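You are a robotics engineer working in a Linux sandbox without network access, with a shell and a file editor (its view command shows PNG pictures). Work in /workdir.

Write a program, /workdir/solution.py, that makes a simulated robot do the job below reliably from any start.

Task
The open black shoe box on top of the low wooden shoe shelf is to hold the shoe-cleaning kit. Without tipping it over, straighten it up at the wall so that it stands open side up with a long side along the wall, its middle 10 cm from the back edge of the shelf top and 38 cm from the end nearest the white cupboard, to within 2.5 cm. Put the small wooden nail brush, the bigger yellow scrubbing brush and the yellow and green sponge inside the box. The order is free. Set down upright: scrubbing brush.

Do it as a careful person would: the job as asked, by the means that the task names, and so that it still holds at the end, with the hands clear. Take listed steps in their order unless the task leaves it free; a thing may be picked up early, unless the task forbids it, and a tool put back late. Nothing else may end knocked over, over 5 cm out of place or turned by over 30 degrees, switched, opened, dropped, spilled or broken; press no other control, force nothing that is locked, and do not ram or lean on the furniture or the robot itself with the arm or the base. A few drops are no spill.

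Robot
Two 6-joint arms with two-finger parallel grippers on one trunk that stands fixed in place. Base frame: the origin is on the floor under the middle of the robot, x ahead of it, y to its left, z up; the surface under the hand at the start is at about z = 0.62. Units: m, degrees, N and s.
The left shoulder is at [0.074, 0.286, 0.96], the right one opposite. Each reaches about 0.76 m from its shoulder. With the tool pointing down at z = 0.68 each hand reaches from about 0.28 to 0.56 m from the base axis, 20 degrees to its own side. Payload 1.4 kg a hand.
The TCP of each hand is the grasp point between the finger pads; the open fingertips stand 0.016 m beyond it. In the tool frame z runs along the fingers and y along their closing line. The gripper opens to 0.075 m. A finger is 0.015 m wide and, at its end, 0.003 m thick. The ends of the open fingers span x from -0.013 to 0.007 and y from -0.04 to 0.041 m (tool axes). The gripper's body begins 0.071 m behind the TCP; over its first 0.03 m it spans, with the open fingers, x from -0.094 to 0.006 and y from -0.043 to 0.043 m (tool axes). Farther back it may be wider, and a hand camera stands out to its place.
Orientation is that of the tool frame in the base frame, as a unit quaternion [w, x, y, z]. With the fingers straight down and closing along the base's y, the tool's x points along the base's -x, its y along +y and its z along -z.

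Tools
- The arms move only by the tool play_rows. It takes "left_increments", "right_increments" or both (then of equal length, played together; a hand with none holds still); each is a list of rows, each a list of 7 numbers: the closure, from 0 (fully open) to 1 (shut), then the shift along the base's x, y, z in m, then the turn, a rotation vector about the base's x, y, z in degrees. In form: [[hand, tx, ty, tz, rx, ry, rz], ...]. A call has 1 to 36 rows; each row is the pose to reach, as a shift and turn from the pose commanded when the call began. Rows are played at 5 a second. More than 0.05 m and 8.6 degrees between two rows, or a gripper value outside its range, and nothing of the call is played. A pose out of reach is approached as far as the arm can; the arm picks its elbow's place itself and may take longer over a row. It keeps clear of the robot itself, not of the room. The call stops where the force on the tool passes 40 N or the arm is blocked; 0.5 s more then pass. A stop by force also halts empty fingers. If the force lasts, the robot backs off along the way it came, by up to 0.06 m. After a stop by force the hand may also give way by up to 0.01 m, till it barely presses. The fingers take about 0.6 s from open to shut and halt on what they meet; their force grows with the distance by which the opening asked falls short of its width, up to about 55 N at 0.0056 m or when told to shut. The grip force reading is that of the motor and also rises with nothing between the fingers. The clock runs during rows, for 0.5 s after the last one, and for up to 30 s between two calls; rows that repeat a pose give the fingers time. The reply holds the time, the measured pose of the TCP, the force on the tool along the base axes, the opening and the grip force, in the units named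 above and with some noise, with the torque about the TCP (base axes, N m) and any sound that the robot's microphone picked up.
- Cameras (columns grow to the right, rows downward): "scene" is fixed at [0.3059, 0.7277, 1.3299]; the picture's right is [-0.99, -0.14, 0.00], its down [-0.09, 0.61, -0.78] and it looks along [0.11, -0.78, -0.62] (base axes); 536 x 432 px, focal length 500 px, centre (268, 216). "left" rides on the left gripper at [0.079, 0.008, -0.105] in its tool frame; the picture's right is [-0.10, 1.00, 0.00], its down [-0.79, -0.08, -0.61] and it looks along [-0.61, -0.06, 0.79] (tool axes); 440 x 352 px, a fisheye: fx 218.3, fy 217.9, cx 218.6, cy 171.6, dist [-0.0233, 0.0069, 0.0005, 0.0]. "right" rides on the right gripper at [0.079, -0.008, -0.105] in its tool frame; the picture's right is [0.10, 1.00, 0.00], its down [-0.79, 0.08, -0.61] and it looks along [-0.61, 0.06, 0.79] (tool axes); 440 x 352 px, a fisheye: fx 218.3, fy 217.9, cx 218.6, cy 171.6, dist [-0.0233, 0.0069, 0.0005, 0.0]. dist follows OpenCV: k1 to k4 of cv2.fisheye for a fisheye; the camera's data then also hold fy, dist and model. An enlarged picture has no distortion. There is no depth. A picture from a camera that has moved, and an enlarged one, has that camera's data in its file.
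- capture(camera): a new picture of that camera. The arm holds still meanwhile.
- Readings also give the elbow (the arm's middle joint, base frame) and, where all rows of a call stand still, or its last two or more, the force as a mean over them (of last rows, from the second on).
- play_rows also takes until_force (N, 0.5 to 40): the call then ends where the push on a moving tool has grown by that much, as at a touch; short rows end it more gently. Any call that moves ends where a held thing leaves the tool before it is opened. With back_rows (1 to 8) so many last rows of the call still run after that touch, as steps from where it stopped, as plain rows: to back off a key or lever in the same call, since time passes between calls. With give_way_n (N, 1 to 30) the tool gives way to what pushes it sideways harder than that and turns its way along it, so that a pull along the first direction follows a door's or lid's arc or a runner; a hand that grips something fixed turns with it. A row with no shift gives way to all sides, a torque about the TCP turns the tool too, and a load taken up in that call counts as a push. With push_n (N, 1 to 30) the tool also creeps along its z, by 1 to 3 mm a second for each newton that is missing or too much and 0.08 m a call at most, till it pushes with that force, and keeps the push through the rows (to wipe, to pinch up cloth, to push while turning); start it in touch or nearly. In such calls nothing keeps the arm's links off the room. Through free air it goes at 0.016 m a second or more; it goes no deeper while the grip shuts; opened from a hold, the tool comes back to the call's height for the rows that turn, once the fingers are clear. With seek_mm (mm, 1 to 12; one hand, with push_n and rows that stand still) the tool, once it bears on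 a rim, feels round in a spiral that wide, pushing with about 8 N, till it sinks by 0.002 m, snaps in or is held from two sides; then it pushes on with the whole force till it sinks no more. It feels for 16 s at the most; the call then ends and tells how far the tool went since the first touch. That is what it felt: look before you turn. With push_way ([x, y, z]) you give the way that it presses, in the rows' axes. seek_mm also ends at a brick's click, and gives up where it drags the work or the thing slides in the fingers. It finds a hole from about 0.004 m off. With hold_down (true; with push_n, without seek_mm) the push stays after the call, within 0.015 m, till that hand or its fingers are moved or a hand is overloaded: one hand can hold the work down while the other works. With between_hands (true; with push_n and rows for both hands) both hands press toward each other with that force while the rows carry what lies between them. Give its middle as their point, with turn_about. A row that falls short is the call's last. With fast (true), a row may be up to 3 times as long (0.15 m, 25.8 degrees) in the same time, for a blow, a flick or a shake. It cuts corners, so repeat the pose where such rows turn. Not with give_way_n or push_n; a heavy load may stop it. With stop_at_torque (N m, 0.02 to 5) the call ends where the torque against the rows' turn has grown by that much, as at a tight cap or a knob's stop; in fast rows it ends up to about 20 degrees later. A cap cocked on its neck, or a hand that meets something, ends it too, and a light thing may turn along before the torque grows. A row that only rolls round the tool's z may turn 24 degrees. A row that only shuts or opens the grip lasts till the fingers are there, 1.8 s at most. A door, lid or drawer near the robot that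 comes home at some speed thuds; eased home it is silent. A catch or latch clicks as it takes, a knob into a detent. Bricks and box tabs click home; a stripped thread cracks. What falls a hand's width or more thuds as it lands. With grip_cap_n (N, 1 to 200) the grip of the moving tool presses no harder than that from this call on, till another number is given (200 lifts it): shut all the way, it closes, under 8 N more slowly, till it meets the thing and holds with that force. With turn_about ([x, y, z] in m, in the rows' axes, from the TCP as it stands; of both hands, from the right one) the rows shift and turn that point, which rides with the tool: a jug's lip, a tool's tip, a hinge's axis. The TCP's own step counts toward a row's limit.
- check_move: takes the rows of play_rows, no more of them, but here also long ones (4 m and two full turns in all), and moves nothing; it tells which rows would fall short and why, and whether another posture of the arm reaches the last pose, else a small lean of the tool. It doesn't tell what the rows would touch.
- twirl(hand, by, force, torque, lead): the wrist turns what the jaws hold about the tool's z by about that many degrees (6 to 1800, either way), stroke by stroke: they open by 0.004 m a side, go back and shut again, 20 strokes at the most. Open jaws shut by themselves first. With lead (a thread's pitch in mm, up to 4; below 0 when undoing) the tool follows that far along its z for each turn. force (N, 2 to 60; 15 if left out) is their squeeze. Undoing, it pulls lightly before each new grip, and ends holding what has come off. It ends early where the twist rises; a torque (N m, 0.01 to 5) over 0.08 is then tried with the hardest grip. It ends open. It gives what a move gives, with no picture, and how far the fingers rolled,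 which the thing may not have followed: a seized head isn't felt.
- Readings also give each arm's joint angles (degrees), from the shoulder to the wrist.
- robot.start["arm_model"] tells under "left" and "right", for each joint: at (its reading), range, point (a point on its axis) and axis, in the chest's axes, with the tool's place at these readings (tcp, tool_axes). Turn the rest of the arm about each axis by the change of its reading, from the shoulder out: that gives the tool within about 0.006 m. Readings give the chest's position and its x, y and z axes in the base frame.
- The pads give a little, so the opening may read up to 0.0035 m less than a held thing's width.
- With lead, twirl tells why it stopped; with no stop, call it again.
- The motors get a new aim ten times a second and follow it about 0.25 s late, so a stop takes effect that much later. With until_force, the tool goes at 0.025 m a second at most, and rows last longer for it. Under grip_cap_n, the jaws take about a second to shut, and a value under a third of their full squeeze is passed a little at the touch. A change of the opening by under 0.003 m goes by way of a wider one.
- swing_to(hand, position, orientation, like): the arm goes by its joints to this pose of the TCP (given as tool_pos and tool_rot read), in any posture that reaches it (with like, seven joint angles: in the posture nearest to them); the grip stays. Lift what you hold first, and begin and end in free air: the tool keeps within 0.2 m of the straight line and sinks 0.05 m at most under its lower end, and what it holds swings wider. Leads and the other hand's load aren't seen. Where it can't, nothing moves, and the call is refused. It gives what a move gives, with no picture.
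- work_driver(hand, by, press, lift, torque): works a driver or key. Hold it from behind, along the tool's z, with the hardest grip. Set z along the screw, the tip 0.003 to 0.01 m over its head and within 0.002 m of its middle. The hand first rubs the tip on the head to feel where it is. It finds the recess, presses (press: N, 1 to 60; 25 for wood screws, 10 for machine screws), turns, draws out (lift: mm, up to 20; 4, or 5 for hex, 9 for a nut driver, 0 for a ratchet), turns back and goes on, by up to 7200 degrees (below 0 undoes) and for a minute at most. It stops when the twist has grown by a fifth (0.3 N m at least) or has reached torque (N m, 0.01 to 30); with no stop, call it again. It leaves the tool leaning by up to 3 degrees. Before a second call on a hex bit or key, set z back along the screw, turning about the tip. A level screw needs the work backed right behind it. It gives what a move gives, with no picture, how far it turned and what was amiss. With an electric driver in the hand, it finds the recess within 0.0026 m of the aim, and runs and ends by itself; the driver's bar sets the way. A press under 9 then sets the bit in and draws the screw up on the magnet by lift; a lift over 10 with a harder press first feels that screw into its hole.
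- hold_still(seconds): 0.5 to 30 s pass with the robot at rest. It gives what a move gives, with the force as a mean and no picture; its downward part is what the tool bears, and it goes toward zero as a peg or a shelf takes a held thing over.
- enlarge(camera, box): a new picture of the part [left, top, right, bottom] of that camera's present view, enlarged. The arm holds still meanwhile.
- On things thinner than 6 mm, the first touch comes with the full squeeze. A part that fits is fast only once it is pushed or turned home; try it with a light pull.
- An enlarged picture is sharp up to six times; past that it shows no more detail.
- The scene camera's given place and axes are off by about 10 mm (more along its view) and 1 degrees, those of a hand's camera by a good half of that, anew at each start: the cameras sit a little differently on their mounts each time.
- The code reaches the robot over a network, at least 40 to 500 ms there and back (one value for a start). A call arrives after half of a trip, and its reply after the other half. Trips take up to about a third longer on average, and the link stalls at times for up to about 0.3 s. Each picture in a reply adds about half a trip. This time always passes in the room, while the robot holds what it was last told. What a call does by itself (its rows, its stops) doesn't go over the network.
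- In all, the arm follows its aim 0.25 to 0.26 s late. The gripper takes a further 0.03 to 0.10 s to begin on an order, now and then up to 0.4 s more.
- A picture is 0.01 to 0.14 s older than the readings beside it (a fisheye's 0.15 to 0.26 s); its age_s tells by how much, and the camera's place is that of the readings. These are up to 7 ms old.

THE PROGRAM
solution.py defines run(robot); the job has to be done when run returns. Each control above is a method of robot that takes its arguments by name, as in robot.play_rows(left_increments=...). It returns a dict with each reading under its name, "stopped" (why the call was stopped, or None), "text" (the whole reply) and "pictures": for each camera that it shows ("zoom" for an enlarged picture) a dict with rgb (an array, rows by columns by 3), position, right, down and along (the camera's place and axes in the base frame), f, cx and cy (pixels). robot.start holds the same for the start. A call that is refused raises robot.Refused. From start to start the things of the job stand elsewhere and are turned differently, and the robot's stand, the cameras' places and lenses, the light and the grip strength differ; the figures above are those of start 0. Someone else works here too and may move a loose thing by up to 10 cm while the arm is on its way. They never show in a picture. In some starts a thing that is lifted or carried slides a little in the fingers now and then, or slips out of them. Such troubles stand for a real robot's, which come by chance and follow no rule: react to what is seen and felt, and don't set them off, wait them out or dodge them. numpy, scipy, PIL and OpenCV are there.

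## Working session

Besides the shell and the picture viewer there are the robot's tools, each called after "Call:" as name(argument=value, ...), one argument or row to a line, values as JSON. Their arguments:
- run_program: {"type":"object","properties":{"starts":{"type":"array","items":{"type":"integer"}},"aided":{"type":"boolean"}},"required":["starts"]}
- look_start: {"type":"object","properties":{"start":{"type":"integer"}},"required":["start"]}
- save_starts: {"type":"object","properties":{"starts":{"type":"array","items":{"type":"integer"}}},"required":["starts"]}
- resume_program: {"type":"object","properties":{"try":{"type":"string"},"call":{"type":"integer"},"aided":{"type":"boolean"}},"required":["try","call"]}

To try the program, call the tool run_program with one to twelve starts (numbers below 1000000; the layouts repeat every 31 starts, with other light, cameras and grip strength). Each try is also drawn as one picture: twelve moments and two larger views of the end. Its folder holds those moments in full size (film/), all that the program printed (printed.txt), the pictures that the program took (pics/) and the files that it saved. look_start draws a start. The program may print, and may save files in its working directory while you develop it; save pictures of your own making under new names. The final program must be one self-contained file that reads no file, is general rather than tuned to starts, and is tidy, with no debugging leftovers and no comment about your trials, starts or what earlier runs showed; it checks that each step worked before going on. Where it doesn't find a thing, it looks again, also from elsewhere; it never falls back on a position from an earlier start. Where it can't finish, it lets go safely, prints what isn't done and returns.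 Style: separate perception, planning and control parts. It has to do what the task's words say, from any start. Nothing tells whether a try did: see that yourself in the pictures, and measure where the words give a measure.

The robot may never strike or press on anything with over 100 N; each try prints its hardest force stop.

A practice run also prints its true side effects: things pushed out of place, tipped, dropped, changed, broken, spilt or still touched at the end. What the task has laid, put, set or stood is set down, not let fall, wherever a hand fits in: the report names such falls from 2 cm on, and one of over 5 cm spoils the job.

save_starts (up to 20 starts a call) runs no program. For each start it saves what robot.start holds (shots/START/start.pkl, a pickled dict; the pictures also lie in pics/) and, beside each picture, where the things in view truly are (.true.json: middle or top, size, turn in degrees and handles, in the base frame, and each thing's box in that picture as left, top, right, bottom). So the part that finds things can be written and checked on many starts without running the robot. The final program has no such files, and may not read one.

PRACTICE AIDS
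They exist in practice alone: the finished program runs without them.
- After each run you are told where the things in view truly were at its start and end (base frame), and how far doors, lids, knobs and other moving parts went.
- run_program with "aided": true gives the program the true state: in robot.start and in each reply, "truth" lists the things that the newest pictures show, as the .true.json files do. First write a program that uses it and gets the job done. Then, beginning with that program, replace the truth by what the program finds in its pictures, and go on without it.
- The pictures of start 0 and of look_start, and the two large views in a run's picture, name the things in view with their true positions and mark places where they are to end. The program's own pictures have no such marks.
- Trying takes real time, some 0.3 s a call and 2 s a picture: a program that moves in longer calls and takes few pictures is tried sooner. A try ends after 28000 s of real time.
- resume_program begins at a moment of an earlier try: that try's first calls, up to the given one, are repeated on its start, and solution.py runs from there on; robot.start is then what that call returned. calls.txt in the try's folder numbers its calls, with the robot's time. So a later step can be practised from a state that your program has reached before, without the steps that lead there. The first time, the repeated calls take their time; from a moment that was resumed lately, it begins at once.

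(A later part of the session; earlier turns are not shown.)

```bash
cd /workdir/dev; cat p1_perception.py
```

```text
# ======================================================================================
# Perception
# ======================================================================================

class NotSeen(Exception):
    """The pictures do not show what was looked for."""


def sample(layer, pixels):
    return map_coordinates(np.asarray(layer, np.float32), [pixels[..., 1], pixels[..., 0]], order=1)


def ramp(values, zero, one):
    return np.clip((values - zero) / (one - zero), 0, 1)


def grown(mask, pixels):
    disc = cv2.getStructuringElement(cv2.MORPH_ELLIPSE, (2 * pixels + 1,) * 2)
    return cv2.dilate(mask.astype(np.uint8), disc) > 0


def filled(size, parts):
    """Mask of the hulls round several sets of pixels."""
    mask = np.zeros(size, np.uint8)
    for pixels in filter(len, parts):
        cv2.fillConvexPoly(mask, cv2.convexHull(pixels.round().astype(np.int32)), 1)
    return mask > 0


class HandCamera:
    """A hand's fisheye, calibrated on a picture of its open fingers before the bare wall."""

    TIP_CORNERS = np.array([[0.0065, -0.039, 0.0155], [0.0065, 0.039, 0.0155]])

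    def __init__(self, picture, tool):
        self.focal = np.array([picture["f"], picture["fy"]])
        self.centre = np.array([picture["cx"], picture["cy"]])
        self.distortion = np.r_[np.asarray(picture["dist"])[::-1], 1]
        axes = np.column_stack([picture["right"], picture["down"], picture["along"]])
        given = pose(picture["position"], Rotation.from_matrix(axes).as_matrix())
        self.mount = np.linalg.inv(tool) @ given

        rgb = cv2.GaussianBlur(picture["rgb"].astype(np.float32), (0, 0), 0.7)
        column, row = self.project(self.mount, self.TIP_CORNERS).mean(0).astype(int)
        self.white = np.median(rgb[row - 20:row + 60, column - 25:column + 25], axis=(0, 1))
        light = (rgb / self.white).mean(2)
        self._fit_mount(light)
        self.clear = self._clear_pixels(light)

    def project(self, frame, points):
        local = (points - frame[:3, 3]) @ frame[:3, :3]
        angle = np.arctan2(np.hypot(local[..., 0], local[..., 1]), local[..., 2])
        radius = angle * np.polyval(self.distortion, angle ** 2)
        return self.centre + self.focal * unit(local[..., :2]) * radius[..., None]

    @staticmethod
    def _find_tip(light, expected, zoom=4):
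        """The pixel where the dark finger near the expected pixel ends."""
        corner = expected.astype(int) - (35, 35)
        patch = light[corner[1]:corner[1] + 75, corner[0]:corner[0] + 70]
        patch = cv2.resize(patch, None, fx=zoom, fy=zoom, interpolation=cv2.INTER_CUBIC)
        wall = cv2.morphologyEx(patch, cv2.MORPH_CLOSE, np.ones((1, 60 * zoom + 1), np.uint8))
        count, labels, stats, _ = cv2.connectedComponentsWithStats(
            (patch < 0.68 * wall).astype(np.uint8))
        if count < 2:
            raise NotSeen("the fingertips")
        rows, columns = np.nonzero(labels == 1 + stats[1:, cv2.CC_STAT_AREA].argmax())
        if rows.min() == 0:
            raise NotSeen("the fingertips")
        tip = np.array([columns[rows < rows.min() + 2 * zoom].mean(), rows.min()])
        return corner + (tip + 0.5) / zoom - 0.5

    def _fit_mount(self, light):
        """Move the camera on its mount until the fingertips show where they are seen."""
        given = self.mount
        seen = [self._find_tip(light, pixel) for pixel in self.project(given, self.TIP_CORNERS)]

        def misfit(change):
            mount = shifted(given, change[:3], change[3:])
            return (self.project(mount, self.TIP_CORNERS) - seen).ravel()

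        change = np.zeros(6)
        for _ in range(4):
            change = improve(misfit, change, np.zeros(6), [0.005] * 3 + [0.5] * 3, noise=0.5)
        self.mount = shifted(given, change[:3], change[3:])

    def _clear_pixels(self, light):
        """Pixels that show the room, and neither the gripper nor the lens's dark rim."""
        rows, columns = np.indices(light.shape)
        top = self.project(self.mount, self.TIP_CORNERS)[:, 1].min() - 3
        in_lens = np.hypot(columns - self.centre[0], rows - self.centre[1]) < self.focal[0]
        gripper = np.maximum.accumulate((light < 0.55) & (rows > top) & in_lens, axis=0)
        return in_lens & ~grown(gripper, 4)

    def covered_by(self, points):
        """Mask of the pixels within the hull of points that are given in the tool frame."""
        ahead = points[(points - self.mount[:3, 3]) @ self.mount[:3, 2] > 0]
        return filled(self.clear.shape, [self.project(self.mount, ahead)])

    def clear_at(self, opening):
        """The pixels that are sure to show the room when the fingers are this far apart."""
        if opening > FULL_OPENING - 0.002:
            return self.clear
        finger = FINGER + (0, opening / 2, 0)
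        return self.clear & ~grown(self.covered_by(finger) | self.covered_by(finger * (1, -1, 1)), 5)


def improve(misfit, values, prior, spread, noise, outlier=np.inf):
    """One robust Gauss-Newton step on pixel misfits, with a Gaussian prior on the values."""
    spread = np.asarray(spread, float)
    now = misfit(values)
    nudges = 0.01 * np.diag(spread)
    slopes = np.column_stack([misfit(values + nudge) - now for nudge in nudges]) / 0.01
    step = np.zeros(len(values))
    for _ in range(8):
        weights = 1 / (1 + ((now + slopes @ step) / outlier) ** 2) / noise ** 2
        step = -np.linalg.solve((slopes.T * weights) @ slopes + np.eye(len(values)),
                                (slopes.T * weights) @ now + (values - prior) / spread)
    return values + step * spread


class View:
    """One picture as colour layers, with the error of the tool's reading when it was taken."""

    def __init__(self, camera, rgb, reading, error, opening=FULL_OPENING):
        self.camera, self.reading, self.error = camera, reading, np.array(error, float)
        self.clear = self.past_fingers = camera.clear_at(opening)
        smooth = cv2.GaussianBlur(rgb.astype(np.float32), (0, 0), 0.8) / camera.white
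        red, green, blue = np.moveaxis(smooth, 2, 0)
        orange = red - blue
        self.warmth = orange / (red + blue + 0.15)          # high on wood and bare cardboard
        self.even_warmth = orange / (cv2.dilate(red + blue, np.ones((7, 7))) + 0.15)
        self.unlined = (red + 0.05) / (cv2.morphologyEx(red, cv2.MORPH_CLOSE, np.ones((11, 11))) + 0.05)
        redness = (red - green) / (red + green + 0.15)
        greenness = ramp(green - red + 0.5 * (green - blue), -0.02, 0.14) * (redness < 0)
        yellowness = ramp(self.warmth - 2 * np.abs(redness), 0.04, 0.22)
        self.coloured = (greenness > 0.6) | (yellowness > 0.55)
        wooden = (self.warmth > 0.1) & ~grown(self.coloured, 1)
        self.layers = {
            "green": ramp(redness, 0.04, -0.18),
            "yellow": yellowness,
            "beech": 2.5 * np.log(np.where(wooden, np.maximum(orange, 0.04), 0.04)),
        }
        self.likely = {
            "green": redness < -0.1,
            "yellow": yellowness > 0.5,
            "beech": wooden & (self.warmth + redness > 0.26),
        }

    def tool(self, error=None):
        error = self.error if error is None else error
        return shifted(self.reading, error[:3], error[3:])

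    def frame(self, error=None):
        return self.tool(error) @ self.camera.mount

    def hide(self, points):
        """Ignore the part of the picture that something within these points may cover."""
        covered = self.camera.covered_by(transform(np.linalg.inv(self.tool()), points))
        self.clear = self.clear & ~grown(covered, 8)

    @property
    def eye(self):
        return self.frame()[:3, 3]

    def project(self, points, error=None):
        return self.camera.project(self.frame(error), points)


def find_steps(layer, usable, pixels, inward, reach):
    """Along each inward direction, the nearby place where the layer rises most, and that rise."""
    offsets = np.arange(-reach - 2, reach + 2.1, 0.5)
    line = pixels[:, None] + offsets[:, None] * inward[:, None]
    values, free = sample(layer, line), sample(usable, line) > 0.99
    rise = (values[:, 6:-2] - values[:, 2:-6]) * (free[:, 8:] & free[:, :-8])
    offsets, rows = offsets[4:-4], np.arange(len(pixels))
    best = 1 + (rise * np.exp(-0.5 * (offsets / reach) ** 2))[:, 1:-1].argmax(1)
    before, peak, after = (rise[rows, best + k] for k in (-1, 0, 1))
    fine = 0.25 * (before - after) / np.minimum(before - 2 * peak + after, -1e-6)
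    return pixels + (offsets[best] + np.clip(fine, -1, 1))[:, None] * inward, peak


# ---------------------------------------------------------------- the shelf and the box

def block_edges(block, eye, hollow, count):
    """Points on a block's twelve edges, each point's way to the warm side, and which edges show.

    The shelf shows as one warm silhouette; the hollow box as black outer walls round a
    warm inside. The block's frame may be a stack of poses.
    """
    (x0, y0, z0), (x1, y1, z1) = block.low, block.high
    corners = np.array([[x1, y0], [x1, y1], [x0, y1], [x0, y0]])
    top, foot = (np.c_[corners, np.full(4, z)] for z in (z1, z0))
    starts = np.vstack([top, foot, top])
    ends = np.vstack([np.roll(top, -1, 0), np.roll(foot, -1, 0), foot])
    share = (np.arange(count)[:, None] + 0.5) / count
    points = starts[:, None] + share * (ends - starts)[:, None]

    local = transform(np.linalg.inv(block.frame), [eye])
    x, y = local[..., 0], local[..., 1]
    facing = np.concatenate([x - x1, y - y1, x0 - x, y0 - y], -1)
    beside = np.roll(facing, 1, -1)
    at_outline = (facing > 0) != (beside > 0)
    if hollow:
        shown = [np.abs(facing) > 0.02, facing > 0.02,
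                 at_outline & (np.maximum(facing, beside) > 0.05)]
    else:
        shown = [facing <= 0, facing > 0, at_outline]
    across = unit(np.cross(starts - local, ends - local))
    middles = np.c_[np.zeros((12, 2)), np.repeat([z1, z0, z1], 4)]
    inward = np.sign((across * (middles - local)).sum(-1, keepdims=True))
    warm = across * inward * (np.repeat([1, -1, -1], 4)[:, None] if hollow else 1)
    warm = np.repeat(warm @ np.swapaxes(block.frame[..., :3, :3], -1, -2), count, -2)
    return (transform(block.frame, points.reshape(-1, 3)), warm,
            np.repeat(np.concatenate(shown, -1), count, -1))


def edge_contrast(view, block, hollow):
    """For each of the block's poses, how well its edges part warm from cold in the picture."""
    points, warm, shown = block_edges(block, view.eye, hollow, 8)
    aside = 0.02 * np.linalg.norm(points - view.eye, axis=-1, keepdims=True) * warm
    layer = np.where(view.clear & ~view.coloured, ramp(view.warmth, 0.05, 0.14), np.nan)
    steps = sample(layer, view.project(points + aside)) - sample(layer, view.project(points - aside))
    size = np.subtract(block.high, block.low)
    lengths = np.repeat([size[1], size[0]] * 4 + [size[2] / 3] * 4, 8)
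    return (np.nan_to_num(steps) * shown * lengths).sum(-1)


def search_block(views, make_block, hollow, frames):
    """Of many poses of the shelf or the box, the one that suits the pictures best."""
    scores = [sum(edge_contrast(view, make_block(part), hollow) for view in views)
              for part in np.array_split(frames, 1 + len(frames) // 1000)]
    return frames[np.concatenate(scores).argmax()]


@dataclass
class EdgeMatches:
    """Points on a block's edges that a picture should show, and where it shows them."""
    edge: np.ndarray
    points: np.ndarray              # in the block's frame
    inward: np.ndarray
    pixels: np.ndarray
    found: np.ndarray

    def misfit(self, view, frame, error=None):
        expected = view.project(transform(frame, self.points), error)
        return ((expected - self.pixels) * self.inward).sum(1)


def match_edges(view, scene, hollow, reach, count=40):
    """Look for the box's (hollow) or the shelf's edges within reach pixels of their place.

    Where the box's rim has wood behind it, it shows only from near by, as a thin dark line.
    """
    eye, shelf = view.eye, shelf_block(scene.shelf)
    block = box_block(scene.box) if hollow else shelf
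    points, warm, shown = block_edges(block, eye, hollow, count)
    edge = np.repeat(np.arange(12), count)
    thin = np.zeros(len(edge), bool)
    if hollow:
        open_behind = ((shelf.entry(eye, points - 0.008 * warm) == np.inf)
                       | (block.entry(eye, points - 0.002 * warm) < np.inf))
        wood_beside = shelf.entry(eye, points + 0.008 * warm) < np.inf
        shown &= np.where(edge < 4, open_behind, wood_beside)
        thin = (edge < 4) & ~shown & (np.linalg.norm(points - eye, axis=1) < 0.3) & (reach <= 10)
        shown |= thin
    elif scene.box is not None:
        for side in (-0.006, 0.006):
            shown &= box_block(scene.box).entry(eye, points + side * warm) > 1

    usable = view.clear & ~grown(view.coloured, 3)
    pixels = view.project(points)
    travelled = np.r_[0, np.cumsum(np.linalg.norm(np.diff(pixels, axis=0), axis=1))]
    shown &= np.diff(travelled // 4, prepend=-1) > 0
    shown &= sample(~grown(~usable, 3), pixels) > 0.99
    points, pixels, edge, thin = points[shown], pixels[shown], edge[shown], thin[shown]
    inward = unit(view.project(points + 0.001 * warm[shown]) - pixels)
    steps, rise = find_steps(view.even_warmth if reach < 7 else view.warmth, usable, pixels, inward, reach)
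    inside, outside = (sample(view.warmth, steps + side * inward) for side in (3, -3))
    found = (rise > 0.015) & (inside > 0.08) & (outside < 0.13) & (inside - outside > 0.05)
    lines, depth = find_steps(view.unlined, usable, pixels, inward, reach)
    return EdgeMatches(edge, block.local(points), inward, np.where(thin[:, None], lines - inward, steps),
                       np.where(thin, depth > 0.07, found))


def align(views, scene, reaches, hand_spread, shelf_spread, box_spread):
    """Fit the views' errors and the poses of shelf and box to the edges in the pictures.

    Each spread, a length and an angle, says how far those may be from where they are believed.
    """
    believed = [scene.shelf] if scene.box is None else [scene.shelf, scene.box]
    prior = np.concatenate([np.zeros(6)] + [view.error for view in views])
    spread = np.concatenate([np.repeat(shelf_spread, (2, 1)), np.repeat(box_spread, (2, 1))]
                            + [np.repeat(hand_spread, 3) * (1, 1, 0.4, 1, 1, 1)] * len(views))

    def unpack(values):
        frames = [shifted(frame, (x, y, 0), (0, 0, yaw))
                  for frame, (x, y, yaw) in zip(believed, values[:6].reshape(2, 3))]
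        return frames, values[6:].reshape(-1, 6)

    def misfit(values):
        frames, errors = unpack(values)
        return np.concatenate([match.misfit(view, frame, error)[match.found]
                               for view, error, pair in zip(views, errors, matches)
                               for frame, match in zip(frames, pair)])

    values = prior
    for reach in reaches:
        matches = [[match_edges(view, scene, hollow, reach) for hollow in range(len(believed))]
                   for view in views]
        values = improve(misfit, values, prior, spread, noise=reach / 2, outlier=reach / 4)
        frames, errors = unpack(values)
        scene.shelf, scene.box = (frames + [None])[:2]
        for view, error in zip(views, errors):
            view.error = error


def agreeing(view, scene, hollow):
    """For each edge of the box or the shelf, which of its expected points the picture bears out."""
    match = match_edges(view, scene, hollow, 3)
    good = match.found & (np.abs(match.misfit(view, scene.box if hollow else scene.shelf)) < 2)
    return [good[match.edge == edge] for edge in range(12)]


def shares(edges):
    """The share of agreeing points overall, and that on the worst edge."""
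    every = np.concatenate(edges)
    return (every.sum() / max(len(every), 20),
            min((good.mean() for good in edges if len(good) >= 6), default=0))


def edge_agreement(views, scene, hollow):
    return shares([good for view in views for good in agreeing(view, scene, hollow)])


FIXED = (1e-5, 1e-3)
WIDE_SEARCH, NARROW_SEARCH = (24, 16, 10, 6, 4, 3), (8, 5, 3, 3)


def locate_shelf(views):
    """A first scene, from pictures whose poses may be several degrees off."""
    x, y, yaw = grid(np.arange(0.3, 0.68, 0.012), np.arange(-0.3, 0.3, 0.012), (-6, -3, 0, 3, 6))
    found = []
    for view in views:
        alone = Scene(search_block([view], shelf_block, False, standing(x, y, yaw)))
        align([view], alone, WIDE_SEARCH, (0.004, 3), (0.05, 3), FIXED)
        found.append(alone.shelf)
    eyes = np.array([shelf_block(shelf).local(view.eye) for view, shelf in zip(views, found)])
    middle = np.mean([view.eye for view in views] - eyes, axis=0)
    scene = Scene(standing(middle[0], middle[1], 0))
    for view, shelf in zip(views, found):
        view.error = difference(view.reading, scene.shelf @ np.linalg.inv(shelf) @ view.tool())
    search_box(views, scene)
    for view in views:
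        view.error[:3] = 0
    align(views, scene, WIDE_SEARCH, (0.004, 3), (0.05, 0.5), (0.05, 5))
    if min(edge_agreement([view], scene, False)[0] for view in views) < 0.5:
        raise NotSeen("the shelf")
    return scene


def search_box(views, scene):
    """Search the whole shelf top for the box."""
    x, y, yaw = grid(np.arange(-0.15, 0.085, 0.013), np.arange(-0.26, 0.26, 0.013),
                     np.arange(-90, 90, 7.5))
    scene.box = search_block(views, box_block, True, scene.shelf @ standing(x, y, yaw, 0))
    align(views, scene, (12,) + NARROW_SEARCH, FIXED, FIXED, (0.03, 6))


def locate_hand(view, scene, doubt):
    """Correct a view's error by the edges of shelf and box.

    The doubt, from 0 to 1, says how much the error may have changed; with much of it, a poor
    fit is tried again from other first guesses.
    """
    believed, fits = view.error, []
    reaches = WIDE_SEARCH if doubt > 0.4 else NARROW_SEARCH
    for x, y in ((0, 0), (3, 0), (-3, 0), (0, 3), (0, -3)):
        view.error = believed + (0, 0, 0, x, y, 0)
        align([view], replace(scene), reaches, (0.002 + 0.007 * doubt, 0.6 + 1.4 * doubt), FIXED, (0.001, 0.3))
        edges = agreeing(view, scene, False) + agreeing(view, scene, True)
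        fits.append((sum(np.sqrt(good.sum()) for good in edges) - abs(x + y) / 3, view.error))
        if doubt <= 0.4 or shares(edges)[1] > 0.4:
            break
    view.error = max(fits, key=lambda fit: fit[0])[1]


def locate_box(views, scene):
    """The box's pose: near the believed one, unless another suits the pictures better."""
    seen = replace(scene)
    align(views, seen, NARROW_SEARCH, (0.002, 1.0), FIXED, (0.01, 3))
    overall, worst = edge_agreement(views, seen, True)
    if overall < 0.8 or worst < 0.3:
        elsewhere = replace(scene)
        search_box(views, elsewhere)
        here, there = (sum(edge_contrast(view, box_block(option.box), True) for view in views)
                       for option in (seen, elsewhere))
        seen = elsewhere if there > 1.05 * here else seen
    if edge_agreement(views, seen, True)[0] < 0.55:
        raise NotSeen("the box")
    return seen.box


# ---------------------------------------------------------------- the things

LEAST_SCORE = 0.62


def hull_samples(flat, count):
    """Even samples round the hull of 2D points: weights of those points, and inward normals."""
    order = cv2.convexHull(flat.astype(np.float32), returnPoints=False).ravel()
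    following = np.roll(order, -1)
    sides = flat[following] - flat[order]
    lengths = np.linalg.norm(sides, axis=1)
    along = (np.arange(count) + 0.5) / count * lengths.sum()
    side = np.searchsorted(np.cumsum(lengths), along)
    rest = (np.cumsum(lengths)[side] - along) / lengths[side]
    weights = np.zeros((count, len(flat)))
    weights[np.arange(count), order[side]] = rest
    weights[np.arange(count), following[side]] = 1 - rest
    normals = unit(sides[side] @ [[0, 1], [-1, 0]])
    inward = np.sign(((flat.mean(0) - weights @ flat) * normals).sum(1, keepdims=True))
    return weights, normals * inward


def silhouette(parts, count):
    """As hull_samples, round several overlapping hulls; the weights cover all their points."""
    sizes = np.array([np.linalg.norm(np.ptp(flat, axis=0)) for flat in parts])
    counts = np.maximum(count * sizes // sizes.max(), 12).astype(int)
    weights, inward = zip(*map(hull_samples, parts, counts))
    owner = np.repeat(np.arange(len(parts)), counts)
    weights, inward = block_diag(*weights), np.vstack(inward)
    rim = weights @ np.vstack(parts)
    outer = np.ones(len(rim), bool)
    for part in range(len(parts)):
        own = owner == part
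        outer &= own | (((rim[:, None] - rim[own]) * inward[own]).sum(2) < 0).any(1)
    return weights[outer], inward[outer]


def rough_places(view, scene, shape, visible, count=3, cell=0.003, pad=36):
    """The likeliest places of a shape, by the contrast round its outline in a view from above."""
    xs = scene.shelf[0, 3] + np.arange(-0.19 - pad * cell, 0.19 + pad * cell, cell)
    ys = scene.shelf[1, 3] + np.arange(-0.40 - pad * cell, 0.40 + pad * cell, cell)
    level = SHELF_Z + shape.outline[0][:, 2].mean()
    pixels = view.project(np.stack(grid(xs, ys, level), -1).reshape(len(xs), len(ys), 3))
    seen = sample(visible, pixels) > 0.99
    layer, likely = (np.where(seen, sample(image[shape.colour], pixels), np.float32("nan"))
                     for image in (view.layers, view.likely))

    def at(image, offset):
        i, j = pad + np.round(offset / cell).astype(int)
        return image[i:i + len(xs) - 2 * pad, j:j + len(ys) - 2 * pad]

    weights, inward = silhouette([part[:, :2] / cell for part in shape.outline], 28)
    rim = weights @ np.vstack(shape.outline)[:, :2]
    yaws = np.arange(0, 180, 10)
    scores = []
    for spin in turn("z", yaws)[:, :2, :2]:
        score = 0
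        for point, way in zip(rim @ spin.T, inward @ spin.T):
            step = at(layer, point + 0.005 * way) - at(layer, point - 0.006 * way)
            vote = np.clip(step, -0.6, 0.6) + 0.4 * at(likely, point + 0.009 * way)
            score += np.where(np.isnan(vote), np.float32(0.3), vote)
        scores.append(score / len(rim))
    best, best_yaw = np.max(scores, 0), yaws[np.argmax(scores, 0)]
    places = []
    while len(places) < count and best.max() > 0.42:
        i, j = np.unravel_index(best.argmax(), best.shape)
        places.append((xs[i + pad], ys[j + pad], best_yaw[i, j]))
        cv2.circle(best, (int(j), int(i)), int(0.02 / cell), 0, -1)
    return places


def overlap(body, patch, visible):
    """From 0 to 1, how well a mask covers the coloured patch at its place; hidden parts count against it."""
    around = visible & grown(body, 12)
    return np.sum(around & body & patch) / (1 + np.sum(around & (body | patch)) + 0.2 * np.sum(body & ~visible))


def fit_outline(view, shape, visible, frame_of, spread):
    """Fit a shape's outline to the picture; its pose is a function of values that start at zero."""
    camera = view.frame()

    def outline(values):
        frame = frame_of(*values)
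        return [view.camera.project(camera, transform(frame, part)) for part in shape.outline]

    def misfit(values):
        return ((weights @ np.vstack(outline(values)) - pixels) * inward).sum(1)[found]

    values = np.zeros(len(spread))
    for reach in (12, 9, 6, 4, 3, 3):
        weights, inward = silhouette(outline(values), 50)
        rim = weights @ np.vstack(outline(values))
        pixels, rise = find_steps(view.layers[shape.colour], visible, rim, inward, reach)
        found = rise > 0.12
        values = improve(misfit, values, values, spread, noise=2, outlier=reach / 3)
    shown = np.all([sample(visible, rim + side * inward) > 0.99 for side in (-2, 2)], 0)
    likely = view.likely[shape.colour]
    agreed = np.sum(np.abs(misfit(values))[shown[found]] < 2) / (0.7 * shown.sum() + 0.3 * len(rim))
    by_edges = agreed * ramp(sample(likely, rim + 3 * inward)[shown].sum() / (1 + shown.sum()), 0.2, 0.7)
    area = overlap(filled(visible.shape, outline(values)), likely, visible)
    score = {"yellow": ramp(area, 0.5, 0.9), "green": max(ramp(area, 0.7, 0.92), by_edges),
             "beech": by_edges}[shape.colour]
    return Thing(shape, frame_of(*values), score * ramp(shown.mean(), 0.2, 0.5))


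def fit_thing(view, scene, shape, place):
    """Fit a thing that rests near a place (x, y, yaw)."""
    inside = scene.in_box(np.r_[place[:2], SHELF_Z])
    walls, opening = box_masks(view, scene)
    outline = transform(standing(*place), np.vstack(shape.outline))
    behind = not inside and (box_block(scene.box).entry(view.eye, outline) < 1).any()
    return fit_outline(view, shape, view.clear & ~walls & ~(opening & behind),
                       lambda *change: standing(*np.add(place, change), SHELF_Z + BOX_CARD * inside),
                       (0.01, 0.01, 10))


def find_things(view, scene, shapes):
    """Things of these shapes, and others of their colours, as far as the picture shows them."""
    visible = view.clear & ~box_masks(view, scene)[0]
    colours = {shape.colour for shape in shapes}
    fits = [fit_thing(view, scene, shape, (x, y, yaw + flip))
            for shape in SHAPES if shape in shapes or (not shape.roll and shape.colour in colours)
            for x, y, yaw in rough_places(view, scene, shape, visible)
            for flip in ((0, 180) if shape.roll or shape is SCRUBBER else (0,))]
    things = {}
    for thing in sorted(fits, key=lambda fit: -fit.score):
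        apart = all(block.distance(thing.position) > 0.008
                    for other in things.values() for block in other.blocks())
        if thing.score >= LEAST_SCORE and apart:
            things.setdefault(thing.shape.name, thing)
    return things


def box_masks(view, scene):
    """The pixels that show the outside of the box, and those that show its inside."""
    points, _, shown = block_edges(box_block(scene.box), view.eye, True, 20)
    pixels = np.clip(view.project(points), -1000, 1000).reshape(12, 20, 2).round().astype(np.int32)
    walls, opening = np.zeros((2,) + view.clear.shape, np.uint8)
    for wall in np.flatnonzero(shown.reshape(12, 20)[4:8, 0]):
        cv2.fillPoly(walls, [np.vstack([pixels[wall], pixels[4 + wall, ::-1]])], 1)
    cv2.fillPoly(opening, [np.vstack(pixels[:4])], 1)
    return grown(walls, 1), grown(opening, 1)
```

```bash
cd /workdir/dev; cat p2_planning.py; cat tail.py; cat x_drop.py
```

```text
# ======================================================================================
# Planning
# ======================================================================================

FINGERS_DOWN = np.diag([-1.0, 1.0, -1.0])
ROBOT_TABLE = Block(pose(), (-0.3, -0.5, 0.84), (0.175, 0.5, 0.9))
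WALL_GAP = 0.005                    # between the shelf's back edge and the wall
OVER_RIM = 0.04                     # room under what passes over the box
TRAVEL_Z = RIM_Z + OVER_RIM + 0.02  # of an empty hand
WALL_GRIP_DEPTH = 0.02              # of the TCP under the box's rim
WALL_GRIP_OPENING = 0.036
LEAST_ROOM = 0.003
BERTHS = {SPONGE.name: (0, -0.088), NAIL_BRUSH.name: (-0.028, 0.024), SCRUBBER.name: (0.035, 0.056)}


def tool_rotation(yaw, tilt=0, roll=0):
    """Fingers down, tilted about their closing line away from the camera, rolled and turned."""
    return turn("z", yaw) @ turn("x", roll) @ turn("y", np.negative(tilt)) @ FINGERS_DOWN


def raised(tool, z):
    """The tool's pose lifted to at least this height."""
    lifted = np.array(tool)
    lifted[..., 2, 3] = np.maximum(lifted[..., 2, 3], z)
    return lifted


def hand_spheres(opening):
    """Rows of x, y, z and radius in the tool frame that trace fingers, body, wrist and camera."""
    def line(start, end, count):
        return np.linspace(start, end, count)

    half = opening / 2
    finger = np.vstack([
        line((0.007, half + 0.003, 0.016, 0), (0.007, half + 0.023, -0.06, 0), 7),
        line((-0.013, half + 0.003, 0.016, 0), (-0.094, half + 0.018, -0.066, 0), 10),
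        line((0.007, half + 0.023, -0.072, 0), (-0.094, half + 0.023, -0.072, 0), 8)])
    flank = line((-0.009, 0.028, -0.086, 0.016), (-0.079, 0.028, -0.086, 0.016), 3)
    one_side = np.vstack([finger, flank])
    return np.vstack([one_side, one_side * (1, -1, 1, 1),
                      line((-0.009, 0, -0.086, 0.016), (-0.079, 0, -0.086, 0.016), 2),
                      line((-0.044, 0, -0.12, 0.035), (-0.044, 0, -0.24, 0.045), 4),
                      line((-0.005, 0, -0.112, 0.009), (0.065, 0, -0.11, 0.009), 6),
                      [(0.079, 0, -0.108, 0.019)]])


def shape_spheres(shape):
    """Points on the edges of a shape's cuboids, as spheres without a radius."""
    shares = np.stack(grid(np.linspace(0, 1, 5), (0, 0.5, 1), (0, 1)), -1)
    points = np.vstack([low + shares * np.subtract(high, low) for low, high in shape.parts])
    return np.c_[points, np.zeros(len(points))]


def room(frames, spheres, blocks):
    """For each frame, the least distance from the spheres that ride on it to any block."""
    points = transform(frames, spheres[:, :3])
    gaps = [(block.distance(points) - spheres[:, 3]).min(-1) for block in blocks]
    return np.min(gaps + [np.ones(frames.shape[:-2])], axis=0)


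def room_to_edge(scene, frames, spheres):
    """For each frame, how far the points that ride on it stay within the shelf's edges."""
    return -Block.centred(scene.shelf, SHELF_SIZE, -1, 1).distance(transform(frames, spheres[:, :3])).max(-1)


def room_cost(gap):
    return np.where(gap < LEAST_ROOM, np.inf, (np.maximum(0.022 - gap, 0) / 0.012) ** 3)


def wall_block(scene):
    return Block(scene.shelf, (SHELF_SIZE[0] / 2 + WALL_GAP, -2, -1), (1, 2, 2))


def box_walls(box):
    (x, y), z, card = np.array(BOX_SIZE) / 2, RIM_Z - SHELF_Z, BOX_CARD / 2
    return ([Block(box, (side * x - card, -y, 0), (side * x + card, y, z)) for side in (-1, 1)]
            + [Block(box, (-x, side * y - card, 0), (x, side * y + card, z)) for side in (-1, 1)])


def thing_blocks(scene, without=None):
    return [block for name, thing in scene.things.items() if name != without for block in thing.blocks()]


def obstacles(scene, without=None):
    return [wall_block(scene), ROBOT_TABLE] + box_walls(scene.box) + thing_blocks(scene, without)


class Reach:
    """An arm's inverse kinematics, to tell how comfortably it takes a pose of the tool."""

    def __init__(self, model, chest):
        points = np.array(model["point"]) + chest
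        self.base = points[0, :2]
        self.shoulder = np.array([np.linalg.norm(points[1, :2] - self.base), points[1, 2]])
        upper, fore = points[3] - points[1], points[4] - points[3]
        self.upper, self.fore = np.linalg.norm(upper), np.linalg.norm(fore)
        self.crank = model["at"][3] - np.degrees(np.arccos(unit(upper) @ unit(fore)))
        axis = np.array(model["axis"][5])
        wrist = points[5] + axis * (axis @ (points[6] - points[5]))
        self.last = np.linalg.norm(wrist - points[4])
        self.wrist = np.array(model["tool_axes"]) @ (wrist - chest - model["tcp"])
        self.limits = np.array(model["range"])

    def posture(self, tool):
        """The slack left to the arm's limits, as a length, and the place of the wrist's motor."""
        wrist = transform(tool, [self.wrist])[..., 0, :]
        distance = np.linalg.norm(wrist[..., :2] - self.base, axis=-1)
        outward = unit((wrist - np.r_[self.base, 0]) * (1, 1, 0))
        fingers = tool[..., :3, 2]
        pitch = np.arctan2((fingers * outward).sum(-1), fingers[..., 2]) % (2 * np.pi)
        out = distance - self.shoulder[0] - self.last * np.sin(pitch)
        up = wrist[..., 2] - self.shoulder[1] - self.last * np.cos(pitch)
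        span = np.hypot(out, up)
        bend = np.arccos(np.clip((span ** 2 - self.upper ** 2 - self.fore ** 2)
                                 / (2 * self.upper * self.fore), -1, 1))
        lean = np.arctan2(out, up) - np.arctan2(self.fore * np.sin(bend),
                                                self.upper + self.fore * np.cos(bend))
        wrist_pitch = np.degrees(pitch - lean - bend) - self.crank
        axis = np.sin(pitch)[..., None] * (0, 0, 1) - np.cos(pitch)[..., None] * outward
        wrist_roll = np.degrees(np.arccos(np.clip(-(axis * tool[..., :3, 0]).sum(-1), -1, 1)))
        wrist_yaw = np.degrees(np.arccos(np.clip(np.abs(np.cross(outward, fingers)[..., 2]), 0, 1)))
        degrees_left = np.min([self.limits[3, 1] - np.degrees(bend) - self.crank,
                               self.limits[4, 1] - np.abs(wrist_pitch),
                               wrist_yaw - self.limits[5, 0],
                               self.limits[6, 1] - wrist_roll], axis=0)
        slack = np.minimum(self.upper + self.fore - span - 0.008, 0.002 * (degrees_left - 4))
        return slack, wrist + 0.045 * axis


class HandModel:
    """What planning knows of a hand: its reach, its camera, and how far its readings are off."""

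    MOTOR_RADIUS = 0.045

    def __init__(self, side, reach):
        self.side, self.reach = side, reach
        self.error, self.camera = np.zeros(6), None

    def as_read(self, tool):
        return shifted(tool, -self.error[:3], -self.error[3:])

    def strain(self, tool, scene):
        """A cost that grows toward the end of the arm's reach and with its wrist near the wall."""
        slack, motor = self.reach.posture(self.as_read(tool))
        return (np.where(slack < 0, np.inf, (np.maximum(0.03 - slack, 0) / 0.022) ** 2)
                + room_cost(wall_block(scene).distance(motor) - self.MOTOR_RADIUS))

    def visit_cost(self, tools, travel_z, opening, scene, blocks):
        """The cost of lowering the hand to each of the poses from the travelling height."""
        cost = np.maximum(self.strain(tools, scene), self.strain(raised(tools, travel_z), scene))
        able = np.isfinite(cost)
        cost[able] += room_cost(room(tools[able], hand_spheres(opening), blocks))
        return cost


# ---------------------------------------------------------------- putting a thing into the box

@dataclass
class Transfer:
    """How to move a thing: the tool's poses in the thing's frame, and where the thing is to go."""
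    hand: HandModel
    name: str
    take: np.ndarray
    put: np.ndarray
    place: np.ndarray
    cost: float


def grip_opening(shape):
    return min(FULL_OPENING, shape.width + 0.024)


def release_opening(shape):
    return min(FULL_OPENING, shape.width + 0.014)


def carry_height(shape):
    return RIM_Z + OVER_RIM + shape.grip[2]


def holds_of(shape):
    """Poses of the tool in a thing's frame that grip it across, and how awkward each is."""
    yaw, tilt, roll = grid((0, 180), (-16, -8, 0, 8, 16, 24, 32, 40), (-18, -9, 0, 9, 18))
    holds = pose(shape.grip, tool_rotation(yaw, tilt, roll))
    lowest = transform(holds, hand_spheres(grip_opening(shape))[:, :3])[..., 2].min(-1)
    holds[:, 2, 3] += np.maximum(0.004 - lowest, 0)
    return holds, 0.3 * ((tilt - 6) / 25) ** 2 + (roll / 14) ** 2


def berths(scene, name):
    """A thing's own place in the box, either way round."""
    return scene.box @ standing(*BERTHS[name], np.array([90, -90]), BOX_CARD)


def floor_places(scene, shape):
    """Poses of a shape all over the box's floor."""
    x, y, yaw = grid(np.arange(-0.07, 0.071, 0.007), np.arange(-0.12, 0.121, 0.008), np.arange(0, 360, 15))
    places = scene.box @ standing(x, y, yaw, BOX_CARD)
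    return places[scene.in_box(transform(places, shape_spheres(shape)[:, :3])).all(1)]


def crowding(scene, shape, places, later):
    """A cost for lack of room at each place, and for taking room from the things that come later."""
    spheres = shape_spheres(shape)
    reserved = [block for name in later for block in Thing(KIT[name], berths(scene, name)[0]).blocks()]
    return (room_cost(room(places, spheres, box_walls(scene.box) + thing_blocks(scene, shape.name)))
            + 5 * ramp(room(places, spheres, reserved), 0.018, -0.005) ** 2)


def best_places(hand, shape, scene, holds, places, cost):
    """For each hold the best of the places, and its cost with that of taking the hand there."""
    order = np.argsort(cost)[:np.isfinite(cost).sum()]
    blocks = obstacles(scene, shape.name)
    chosen, costs = np.zeros_like(holds), np.full(len(holds), np.inf)
    for k, hold in enumerate(holds):
        for part in np.array_split(order, 1 + len(order) // 150):
            if len(part) == 0 or cost[part[0]] > min(costs[k], costs.min() + 2):
                break
            total = cost[part] + hand.visit_cost(places[part] @ hold, carry_height(shape),
                                                 release_opening(shape), scene, blocks)
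            if total.min() < costs[k]:
                chosen[k], costs[k] = places[part[total.argmin()]], total.min()
    return chosen, costs


def plan_transfer(hands, scene, name, places, cost):
    """The best way to put a thing at one of the places; its cost is infinite if there is none.

    A flat thing may be put down with the hand leaning a little differently than it took it.
    """
    thing = scene.things[name]
    shape = thing.shape
    holds, awkward = holds_of(shape)
    cosines = (np.einsum("aij,bij->ab", holds[:, :3, :3], holds[:, :3, :3]) - 1) / 2
    slant = np.degrees(np.arccos(np.clip(cosines, -1, 1)))
    slant_cost = np.where(slant > (1 if shape is SCRUBBER else 19), np.inf, (slant / 12) ** 2)
    best = Transfer(None, name, None, None, None, np.inf)
    for hand in hands:
        taking = awkward + hand.visit_cost(thing.frame @ holds, carry_height(shape),
                                           grip_opening(shape), scene, obstacles(scene, name))
        pairs = taking[:, None] + slant_cost
        puts = np.flatnonzero(pairs.min(0) < min(best.cost, taking.min() + 4))
        chosen, putting = best_places(hand, shape, scene, holds[puts], places, cost)
        for put, place, total in zip(puts, chosen, putting + pairs.min(0)[puts]):
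            if total < best.cost:
                best = Transfer(hand, name, holds[pairs[:, put].argmin()], holds[put], place, total)
    return best


def plan_packing(hands, scene, name, later):
    shape = scene.things[name].shape
    places = floor_places(scene, shape)
    return plan_transfer(hands, scene, name, places, crowding(scene, shape, places, later))


def plan_place(hand, scene, shape, hold, later):
    """The best place in the box for a thing that is already held, or None."""
    places = floor_places(scene, shape)
    (place,), (cost,) = best_places(hand, shape, scene, hold[None], places, crowding(scene, shape, places, later))
    return place if np.isfinite(cost) else None


def packing_cost(hands, scene, names):
    """How hard it is to put the named things into their berths, with the box where it is."""
    scene, total = replace(scene, things=dict(scene.things)), 0
    for name in names:
        shape, places = scene.things[name].shape, berths(scene, name)
        total += min(plan_transfer(hands, scene, name, places, crowding(scene, shape, places, ())).cost, 10)
        scene.things[name] = Thing(shape, places[0])
    return total


# ---------------------------------------------------------------- standing the scrubbing brush up

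def drawn_back(tool):
    return tool @ pose((0, 0, -0.07))


def plan_righting(hands, scene, thing):
    """The best way to take the lying brush and to stand it on a free part of the shelf.

    The hand holds it across stock and bristles and rolls it till it leans on the bristles'
    far edge so little that it settles upright as the fingers draw back.
    """
    shape, side = thing.shape, np.sign(thing.shape.roll)
    yaw, tilt, lean = grid((0, 180), (-10, 5, 20, 35), (14, 22))
    takes = pose(shape.grip, tool_rotation(yaw, tilt))
    edge = np.array([0, -0.026 * side, 0])
    puts = (pose(edge, turn("x", lean * side))
            @ pose(SIDE_GRIP * (1, side, 1) - edge, turn("x", -90 * side) @ tool_rotation(yaw, tilt)))

    x, y, heading = grid(np.arange(-0.1, 0.11, 0.02), np.arange(-0.32, 0.33, 0.02), np.arange(0, 360, 15))
    places = scene.shelf @ standing(x, y, heading, 0)
    spheres, blocks = shape_spheres(SCRUBBER), obstacles(scene, shape.name)
    gaps = np.minimum(room(places, spheres, blocks + [box_block(scene.box)]), room_to_edge(scene, places, spheres))
    places, cramped = places[gaps > 0.015], room_cost(gaps[gaps > 0.015] / 2)

    best = Transfer(None, shape.name, None, None, None, np.inf)
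    for hand in hands:
        taking = hand.visit_cost(thing.frame @ takes, carry_height(shape), grip_opening(shape), scene, blocks)
        for k in np.flatnonzero(np.isfinite(taking)):
            tools = places @ puts[k]
            cost = taking[k] + cramped + lean[k] / 10 + hand.visit_cost(
                np.stack([tools, drawn_back(tools)]), carry_height(shape), release_opening(shape), scene, blocks).max(0)
            if cost.min(initial=np.inf) < best.cost:
                best = Transfer(hand, shape.name, takes[k], puts[k], places[cost.argmin()], cost.min())
    return best


# ---------------------------------------------------------------- sliding the box

@dataclass
class Slide:
    """How to slide the box: the tool's pose in the box's frame, and the box's way."""
    hand: HandModel
    hold: np.ndarray
    path: np.ndarray
    cost: float


def box_path(scene, target):
    """Poses of the box on its way to the target; it turns early, before it nears the wall."""
    share = np.linspace(0, 1, 11)
    change = difference(scene.box, target)
    return standing(scene.box[0, 3] + share ** 1.5 * change[0], scene.box[1, 3] + share * change[1],
                    yaw_of(scene.box) + np.minimum(share / 0.7, 1) * change[5])


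def with_box_at(scene, box):
    """The scene after the box has been slid to this pose with all that is in it."""
    motion = box @ np.linalg.inv(scene.box)
    return Scene(scene.shelf, box, {
        name: replace(thing, frame=motion @ thing.frame) if scene.in_box(thing.position) else thing
        for name, thing in scene.things.items()})


def plan_slide(hands, scene, target):
    """The best grip on the box's front wall or an end wall to slide it to the target."""
    half_x, half_y = np.array(BOX_SIZE) / 2
    spots = ([(-half_x, y, yaw) for y in (-0.08, -0.04, 0, 0.04, 0.08) for yaw in (-90, 90)]
             + [(x, side * half_y, 0) for x in (-0.05, 0) for side in (-1, 1)])
    spot, tilt = grid(np.arange(len(spots)), (-10, 0, 10, 20, 30, 40))
    x, y, yaw = np.array(spots)[spot].T
    holds = pose(np.c_[x, y, np.full(len(x), RIM_Z - SHELF_Z - WALL_GRIP_DEPTH)], tool_rotation(yaw, tilt))
    awkward = 0.5 * ((tilt - 15) / 20) ** 2 + 40 * (np.hypot(x, y) - half_x)
    path = box_path(scene, target)
    spheres = hand_spheres(WALL_GRIP_OPENING)
    for box in path[[0, -1]]:
        blocks = [wall_block(scene), ROBOT_TABLE] + thing_blocks(with_box_at(scene, box))
        awkward = awkward + room_cost(room(box @ holds, spheres, blocks))
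    tools = path[:, None] @ holds
    tools = np.concatenate([tools, raised(tools[[0, -1]], TRAVEL_Z)])
    costs = np.array([awkward + hand.strain(tools, scene).max(0) for hand in hands])
    hand, hold = np.unravel_index(costs.argmin(), costs.shape)
    return Slide(hands[hand], holds[hold], path, costs.min())


def can_slide(scene, target, wanted):
    """Whether the box keeps the wanted room to the things outside it, or what it has, on its way."""
    loose = [thing for thing in scene.things.values() if not scene.in_box(thing.position)]
    gaps = [min([room(thing.frame, shape_spheres(thing.shape), [box_block(box)]) for thing in loose] + [1])
            for box in box_path(scene, target)]
    return min(gaps) > min(wanted, gaps[0] - 0.003)


def loading_poses(scene):
    """Straight poses, away from the wall, to which the box can slide."""
    here = shelf_block(scene.shelf).local(scene.box[:3, 3])
    x, y = grid((-0.05, 0.0), np.clip(here[1] + np.array([-0.08, -0.04, 0, 0.04, 0.08]), -0.19, 0.19))
    return [target for target in scene.shelf @ standing(x, y, 0, 0) if can_slide(scene, target, 0.015)]


def plan_loading_pose(hands, scene, names):
    """A pose at which the box is much easier to fill than where it stands, or None."""
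    best, least = None, packing_cost(hands, scene, names) - 2
    for target in loading_poses(scene):
        cost = (packing_cost(hands, with_box_at(scene, target), names) + plan_slide(hands, scene, target).cost
                + 3 * np.linalg.norm(target[:3, 3] - scene.box[:3, 3]))
        if cost < least:
            best, least = target, cost
    return best


# ---------------------------------------------------------------- ways through the air

def blend(start, end, shares):
    """Poses between two of the tool; its heading never passes through the backward direction."""
    headings = [np.degrees(np.arctan2(-tool[0, 1], tool[1, 1])) for tool in (start, end)]
    first, last = (Rotation.from_matrix(turn("z", -heading) @ tool[:3, :3])
                   for heading, tool in zip(headings, (start, end)))
    shares = np.asarray(shares, float)
    leans = Rotation.from_rotvec(shares[:, None] * (last * first.inv()).as_rotvec()) * first
    return pose(start[:3, 3] + shares[:, None] * (end[:3, 3] - start[:3, 3]),
                turn("z", np.interp(shares, (0, 1), headings)) @ leans.as_matrix())


def plan_route(hand, scene, start, end, opening, travel_z):
    """Waypoints to the end: straight where that is free, else up, over and down.

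    The way over bends back toward the shoulder where the wall or the arm's reach asks for it.
    """
    shares = np.linspace(0, 1, 13)
    spheres, blocks = hand_spheres(opening), obstacles(scene)
    straight = blend(start, end, shares)
    gaps = room(straight, spheres, blocks)
    if (gaps.min() >= max(0.008, min(0.03, gaps[0] - 0.002, gaps[-1] - 0.002))
            and np.isfinite(hand.strain(straight[1:-1], scene)).all()):
        return list(straight[1:])
    over = blend(raised(start, travel_z), raised(end, travel_z), shares)
    back = unit(np.r_[hand.reach.base - over[6, :2, 3], 0]) * np.sin(np.pi * shares)[:, None]
    ways = [shifted(over, bend * back) for bend in (0, 0.02, 0.04, 0.07, 0.1, -0.03, -0.06)]
    costs = [np.minimum(hand.strain(way, scene) + room_cost(room(way, spheres, blocks)), 100).sum()
             for way in ways]
    return list(ways[np.argmin(costs)]) + [end]


def vantage(position, tilt, side, misses):
    """A pose to look from, given for the left hand; it lies elsewhere after each look that missed."""
    shifts = [(0, 0, 0), (-0.02, -0.06, 0.02), (0.015, 0.04, -0.03)]
    return pose(np.add(position, shifts[misses % len(shifts)]) * (1, SIDES[side], 1), tool_rotation(0, tilt))


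def watch_pose(scene, side, misses):
    """Where a hand waits over its end of the shelf, with the whole top in its camera's view."""
    return scene.shelf @ vantage((-0.115, 0.31, 0.34), 8, side, misses)


def best_pose(hand, scene, tools, dislike):
    """Of several poses for the open hand, the one with the least dislike, strain and lack of room."""
    cost = dislike + hand.visit_cost(tools, 0, FULL_OPENING, scene, obstacles(scene))
    return tools[np.minimum(cost, 1000 - tools[:, 2, 3]).argmin()]


def hover_pose(hand, scene, grip):
    """A pose over a grip, drawn back toward the camera so that it sees what lies there."""
    back, up = grid(np.arange(-0.02, 0.061, 0.01), np.arange(0.05, 0.171, 0.02))
    toward_camera = unit(grip[:3, 0] * (1, 1, 0))
    tools = shifted(grip, back[:, None] * toward_camera + up[:, None] * (0, 0, 1))
    wanted = up * (0.35 - grip[:3, 2] @ toward_camera)
    return best_pose(hand, scene, tools, 20 * np.abs(back - wanted) + 15 * up)


def approach_pose(hand, scene, over):
    """A pose near one over the box, drawn back so that the camera sees a wall from outside."""
    back, tilt = grid(np.arange(0, 0.181, 0.015), (0, -8, -16))
    toward_camera = unit(over[:3, 0] * (1, 1, 0))
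    tools = shifted(over @ pose((0, 0, 0), turn("y", -tilt)), back[:, None] * toward_camera + (0, 0, 0.02))
    cameras = tools @ hand.camera.mount
    upper_sight = cameras[:, :3, 2] - 0.6 * cameras[:, :3, 1]
    at_rim = cameras[:, :3, 3] + upper_sight * ((RIM_Z - cameras[:, 2, 3]) / upper_sight[:, 2])[:, None]
    column = Block.centred(scene.box, BOX_SIZE, -1, 1)
    outside = np.minimum(column.distance(at_rim), column.distance(cameras[:, :3, 3]))
    return best_pose(hand, scene, tools, 40 * np.maximum(0.04 - outside, 0) + 10 * back - 0.02 * tilt)


def lookout_pose(hand, scene, point):
    """A pose from which the hand's camera looks steeply down at a point on the shelf."""
    x, y, tilt = grid(np.arange(-0.2, 0.11, 0.025), np.arange(-0.15, 0.16, 0.05), (-20, -10, 0, 10, 20))
    tools = pose(np.c_[point[0] + x, point[1] + y, np.full(len(x), RIM_Z + 0.09)], tool_rotation(0, tilt))
    cameras = tools @ hand.camera.mount
    sight = unit(point - cameras[:, :3, 3])
    off_axis = np.linalg.norm(sight - unit(cameras[:, :3, 2] - 0.3 * cameras[:, :3, 1]), axis=1)
    return best_pose(hand, scene, tools, 10 * (sight[:, :2] ** 2).sum(1) + 10 * off_axis ** 2)




# ---- development recorder
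import pickle, sys, time, traceback
np.set_printoptions(precision=1, suppress=True, linewidth=200)
_L = dict(log=[], views=[], truth={}, n=0, job=None)
def _log(*a): _L['log'].append(' '.join(map(str, a)))
def _where():
    return '>'.join(f.name for f in traceback.extract_stack() if f.name in Job.__dict__ and f.name not in ('carry_out', 'advance', 'take_step', 'put_in_box', 'home_in'))
def _ang(T):
    y, r, t = Rotation.from_matrix(T[:3, :3] @ FINGERS_DOWN).as_euler('ZXY', degrees=True); return '%.0f/%.0f/%.0f' % (y, -t, r)
class _Rec:
    def __init__(s, r): s.r = r; s.start = r.start; s.Refused = r.Refused; s.truth(r.start)
    def truth(s, o):
        for t in o.get('truth') or []:
            if not (t['name'] == 'shoe box' and 'top' in t): _L['truth'][t['name']] = t
    def __getattr__(s, n):
        def f(**k):
            o = getattr(s.r, n)(**k); _L['n'] += 1; s.truth(o)
            if n == 'play_rows':
                h = 'left' if 'left_increments' in k else 'right'; rows = k[h + '_increments']
                T = pose(o[h + '_tool_pos'], Rotation.from_quat(o[h + '_tool_rot'], scalar_first=True).as_matrix())
                _log(f"#{_L['n']} {o['time_s']:.0f}s {_where()} {h[0]} n{len(rows)} g{rows[-1][0]:.2f}", ' '.join(f'{a[:5]}={b}' for a, b in k.items() if 'incr' not in a),
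                     'p(%.0f %.0f %.0f)' % tuple(1000 * T[:3, 3]), _ang(T), 'F(%.0f %.0f %.0f)' % tuple(o[h + '_force']), 'w%.1f/%.0f' % (1000 * o[h + '_grip_width'], o[h + '_grip_force']),
                     o['stopped'] or '', ' '.join(l for l in o['text'].split('\n') if 'sound' in l.lower() or 'heard' in l.lower()))
                _L.setdefault('moves', []).append(dict(side=h, rows=np.array(rows), T=T, q=o[h + '_joint angles'], F=o[h + '_force'], stopped=o['stopped'], where=_where()))
            if n == 'capture': _L['rgb'] = o['pictures'][k['camera']]['rgb']
            return o
        return f
_view0, _look0, _notice0, _run0 = Arm.view, Job.look, Job.notice, run
def _view(arm):
    v = _view0(arm); v.rec = dict(n=_L['n'], side=arm.side, where=_where(), rgb=_L['rgb'], reading=arm.reading, error0=arm.error.copy(), width=arm.width, truth=dict(_L['truth']),
        load=arm.load and (SHAPES.index(arm.load.shape), arm.load.frame.copy()), found=[])
    sc = _L['job'].scene
    if sc: v.rec.update(shelf=sc.shelf, box0=sc.box, things={n: (SHAPES.index(t.shape), t.frame) for n, t in sc.things.items()})
    _L['views'].append(v.rec); return v
def _fix(sc):
    T = _L['truth']; return pose(T['shoe shelf top']['top']) @ np.linalg.inv(sc.shelf) if 'shoe shelf top' in T else np.eye(4)
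def _look(job, arms, *a, **k):
    vs = _look0(job, arms, *a, **k); sc = job.scene; T = _L['truth']
    for v, arm in zip(vs, arms): v.rec.update(error=v.error.copy(), box=sc.box, load1=arm.load and (SHAPES.index(arm.load.shape), arm.load.frame.copy()))
    _log(f"  #{_L['n']} look", *['e(%.0f %.0f %.0f|%.1f %.1f %.1f)' % (*(1000 * v.error[:3]), *v.error[3:]) for v in vs], 'agree %.2f %.2f' % edge_agreement(vs, sc, True),
         'box', err_of(_fix(sc) @ sc.box, T['shoe box']) if 'shoe box' in T else '(%.0f %.0f %.0fd)' % (*(1000 * sc.box[:2, 3]), yaw_of(sc.box)))
    return vs
def _notice(job, views, names, *a, **k):
    got = _notice0(job, views, names, *a, **k); sc = job.scene; T = _L['truth']
    for v in views: v.rec['found'] = [(SHAPES.index(sc.things[n].shape), sc.things[n].frame) for n in got]
    _L['log'][-1] += ''.join(f" | {n[:3]}{SHAPES.index(sc.things[n].shape)} {sc.things[n].score:.2f} " + (err_of(_fix(sc) @ sc.things[n].frame, T[n]) if n in T else '(%.0f %.0f %.0fd)' % (*(1000 * sc.things[n].position[:2]), yaw_of(sc.things[n].frame))) for n in sorted(got)) + ''.join(f' | {n[:3]} MISSING' for n in set(names) - got)
    return got
_refit0 = Job.refit
def _refit(job, arm, thing):
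    t = _refit0(job, arm, thing); _L['views'][-1]['found'] = [(SHAPES.index(t.shape), t.frame)]
    _L['log'][-1] += ' | refit %s %.2f (%.0f %.0f)' % (t.shape.name[:3], t.score, *(1000 * (np.linalg.inv(thing.frame) @ t.frame)[:2, 3])); return t
Job.refit = _refit
Arm.view, Job.look, Job.notice = _view, _look, _notice
_init0 = Job.__init__
def _init(job, robot): _init0(job, robot); _L['job'] = job
Job.__init__ = _init
_print = print
def print(*a): _log('PRINT', *a); _print(*[str(x)[:150] for x in a])
def run(robot):
    try: _run0(_Rec(robot))
    except Exception: _log(traceback.format_exc()); _print(traceback.format_exc()[-400:])
    finally:
        open('log.txt', 'w').write('\n'.join(_L['log']) + '\n')
        pickle.dump(dict(moves=_L.get('moves'), start={k: v for k, v in robot.start.items() if k != 'pictures'}, views=_L['views'], cams={a.side: a.camera and a.camera.__dict__ for a in _L['job'].arms}), open('views.pkl', 'wb'))

import zlib
_X = dict(rng=None, plan=None)
_take00, _down00, _init00 = Job.take, Job.bring_down, Job.__init__
def _xinit(job, robot):
    _init00(job, robot)
    r = _X['rng'] = np.random.default_rng(zlib.crc32(robot.start['pictures']['left']['rgb'][100:110, 200:210].tobytes()))
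    _X['plan'] = {n: r.choice(X_MODES) for n in KIT}
def _xdrop(arm, name, roll):
    print('DROP', name, _X['plan'].pop(name), round(roll))
    if roll: arm.follow([arm.tool @ pose((0, 0, 0), turn('x', roll))])
    arm.set_opening(FULL_OPENING); arm.set_opening(0)
    raise Setback('dropped')
def _xtake(job, plan):
    ok = _take00(job, plan)
    if ok and _X['plan'].get(plan.name) == 'lift': _xdrop(plan.hand, plan.name, _X['rng'].choice([-1, 1]) * _X['rng'].uniform(15, 40))
    return ok
def _xdown(job, arm, target):
    name = arm.load.shape.name; m = _X['plan'].get(name)
    if m == 'over': arm.move([raised(target, carry_height(arm.load.shape))])
    if m in ('approach', 'over'): _xdrop(arm, name, 0)
    return _down00(job, arm, target)
X_MODES = ['lift', 'lift', 'approach', 'over']
Job.take, Job.bring_down, Job.__init__ = _xtake, _xdown, _xinit
```

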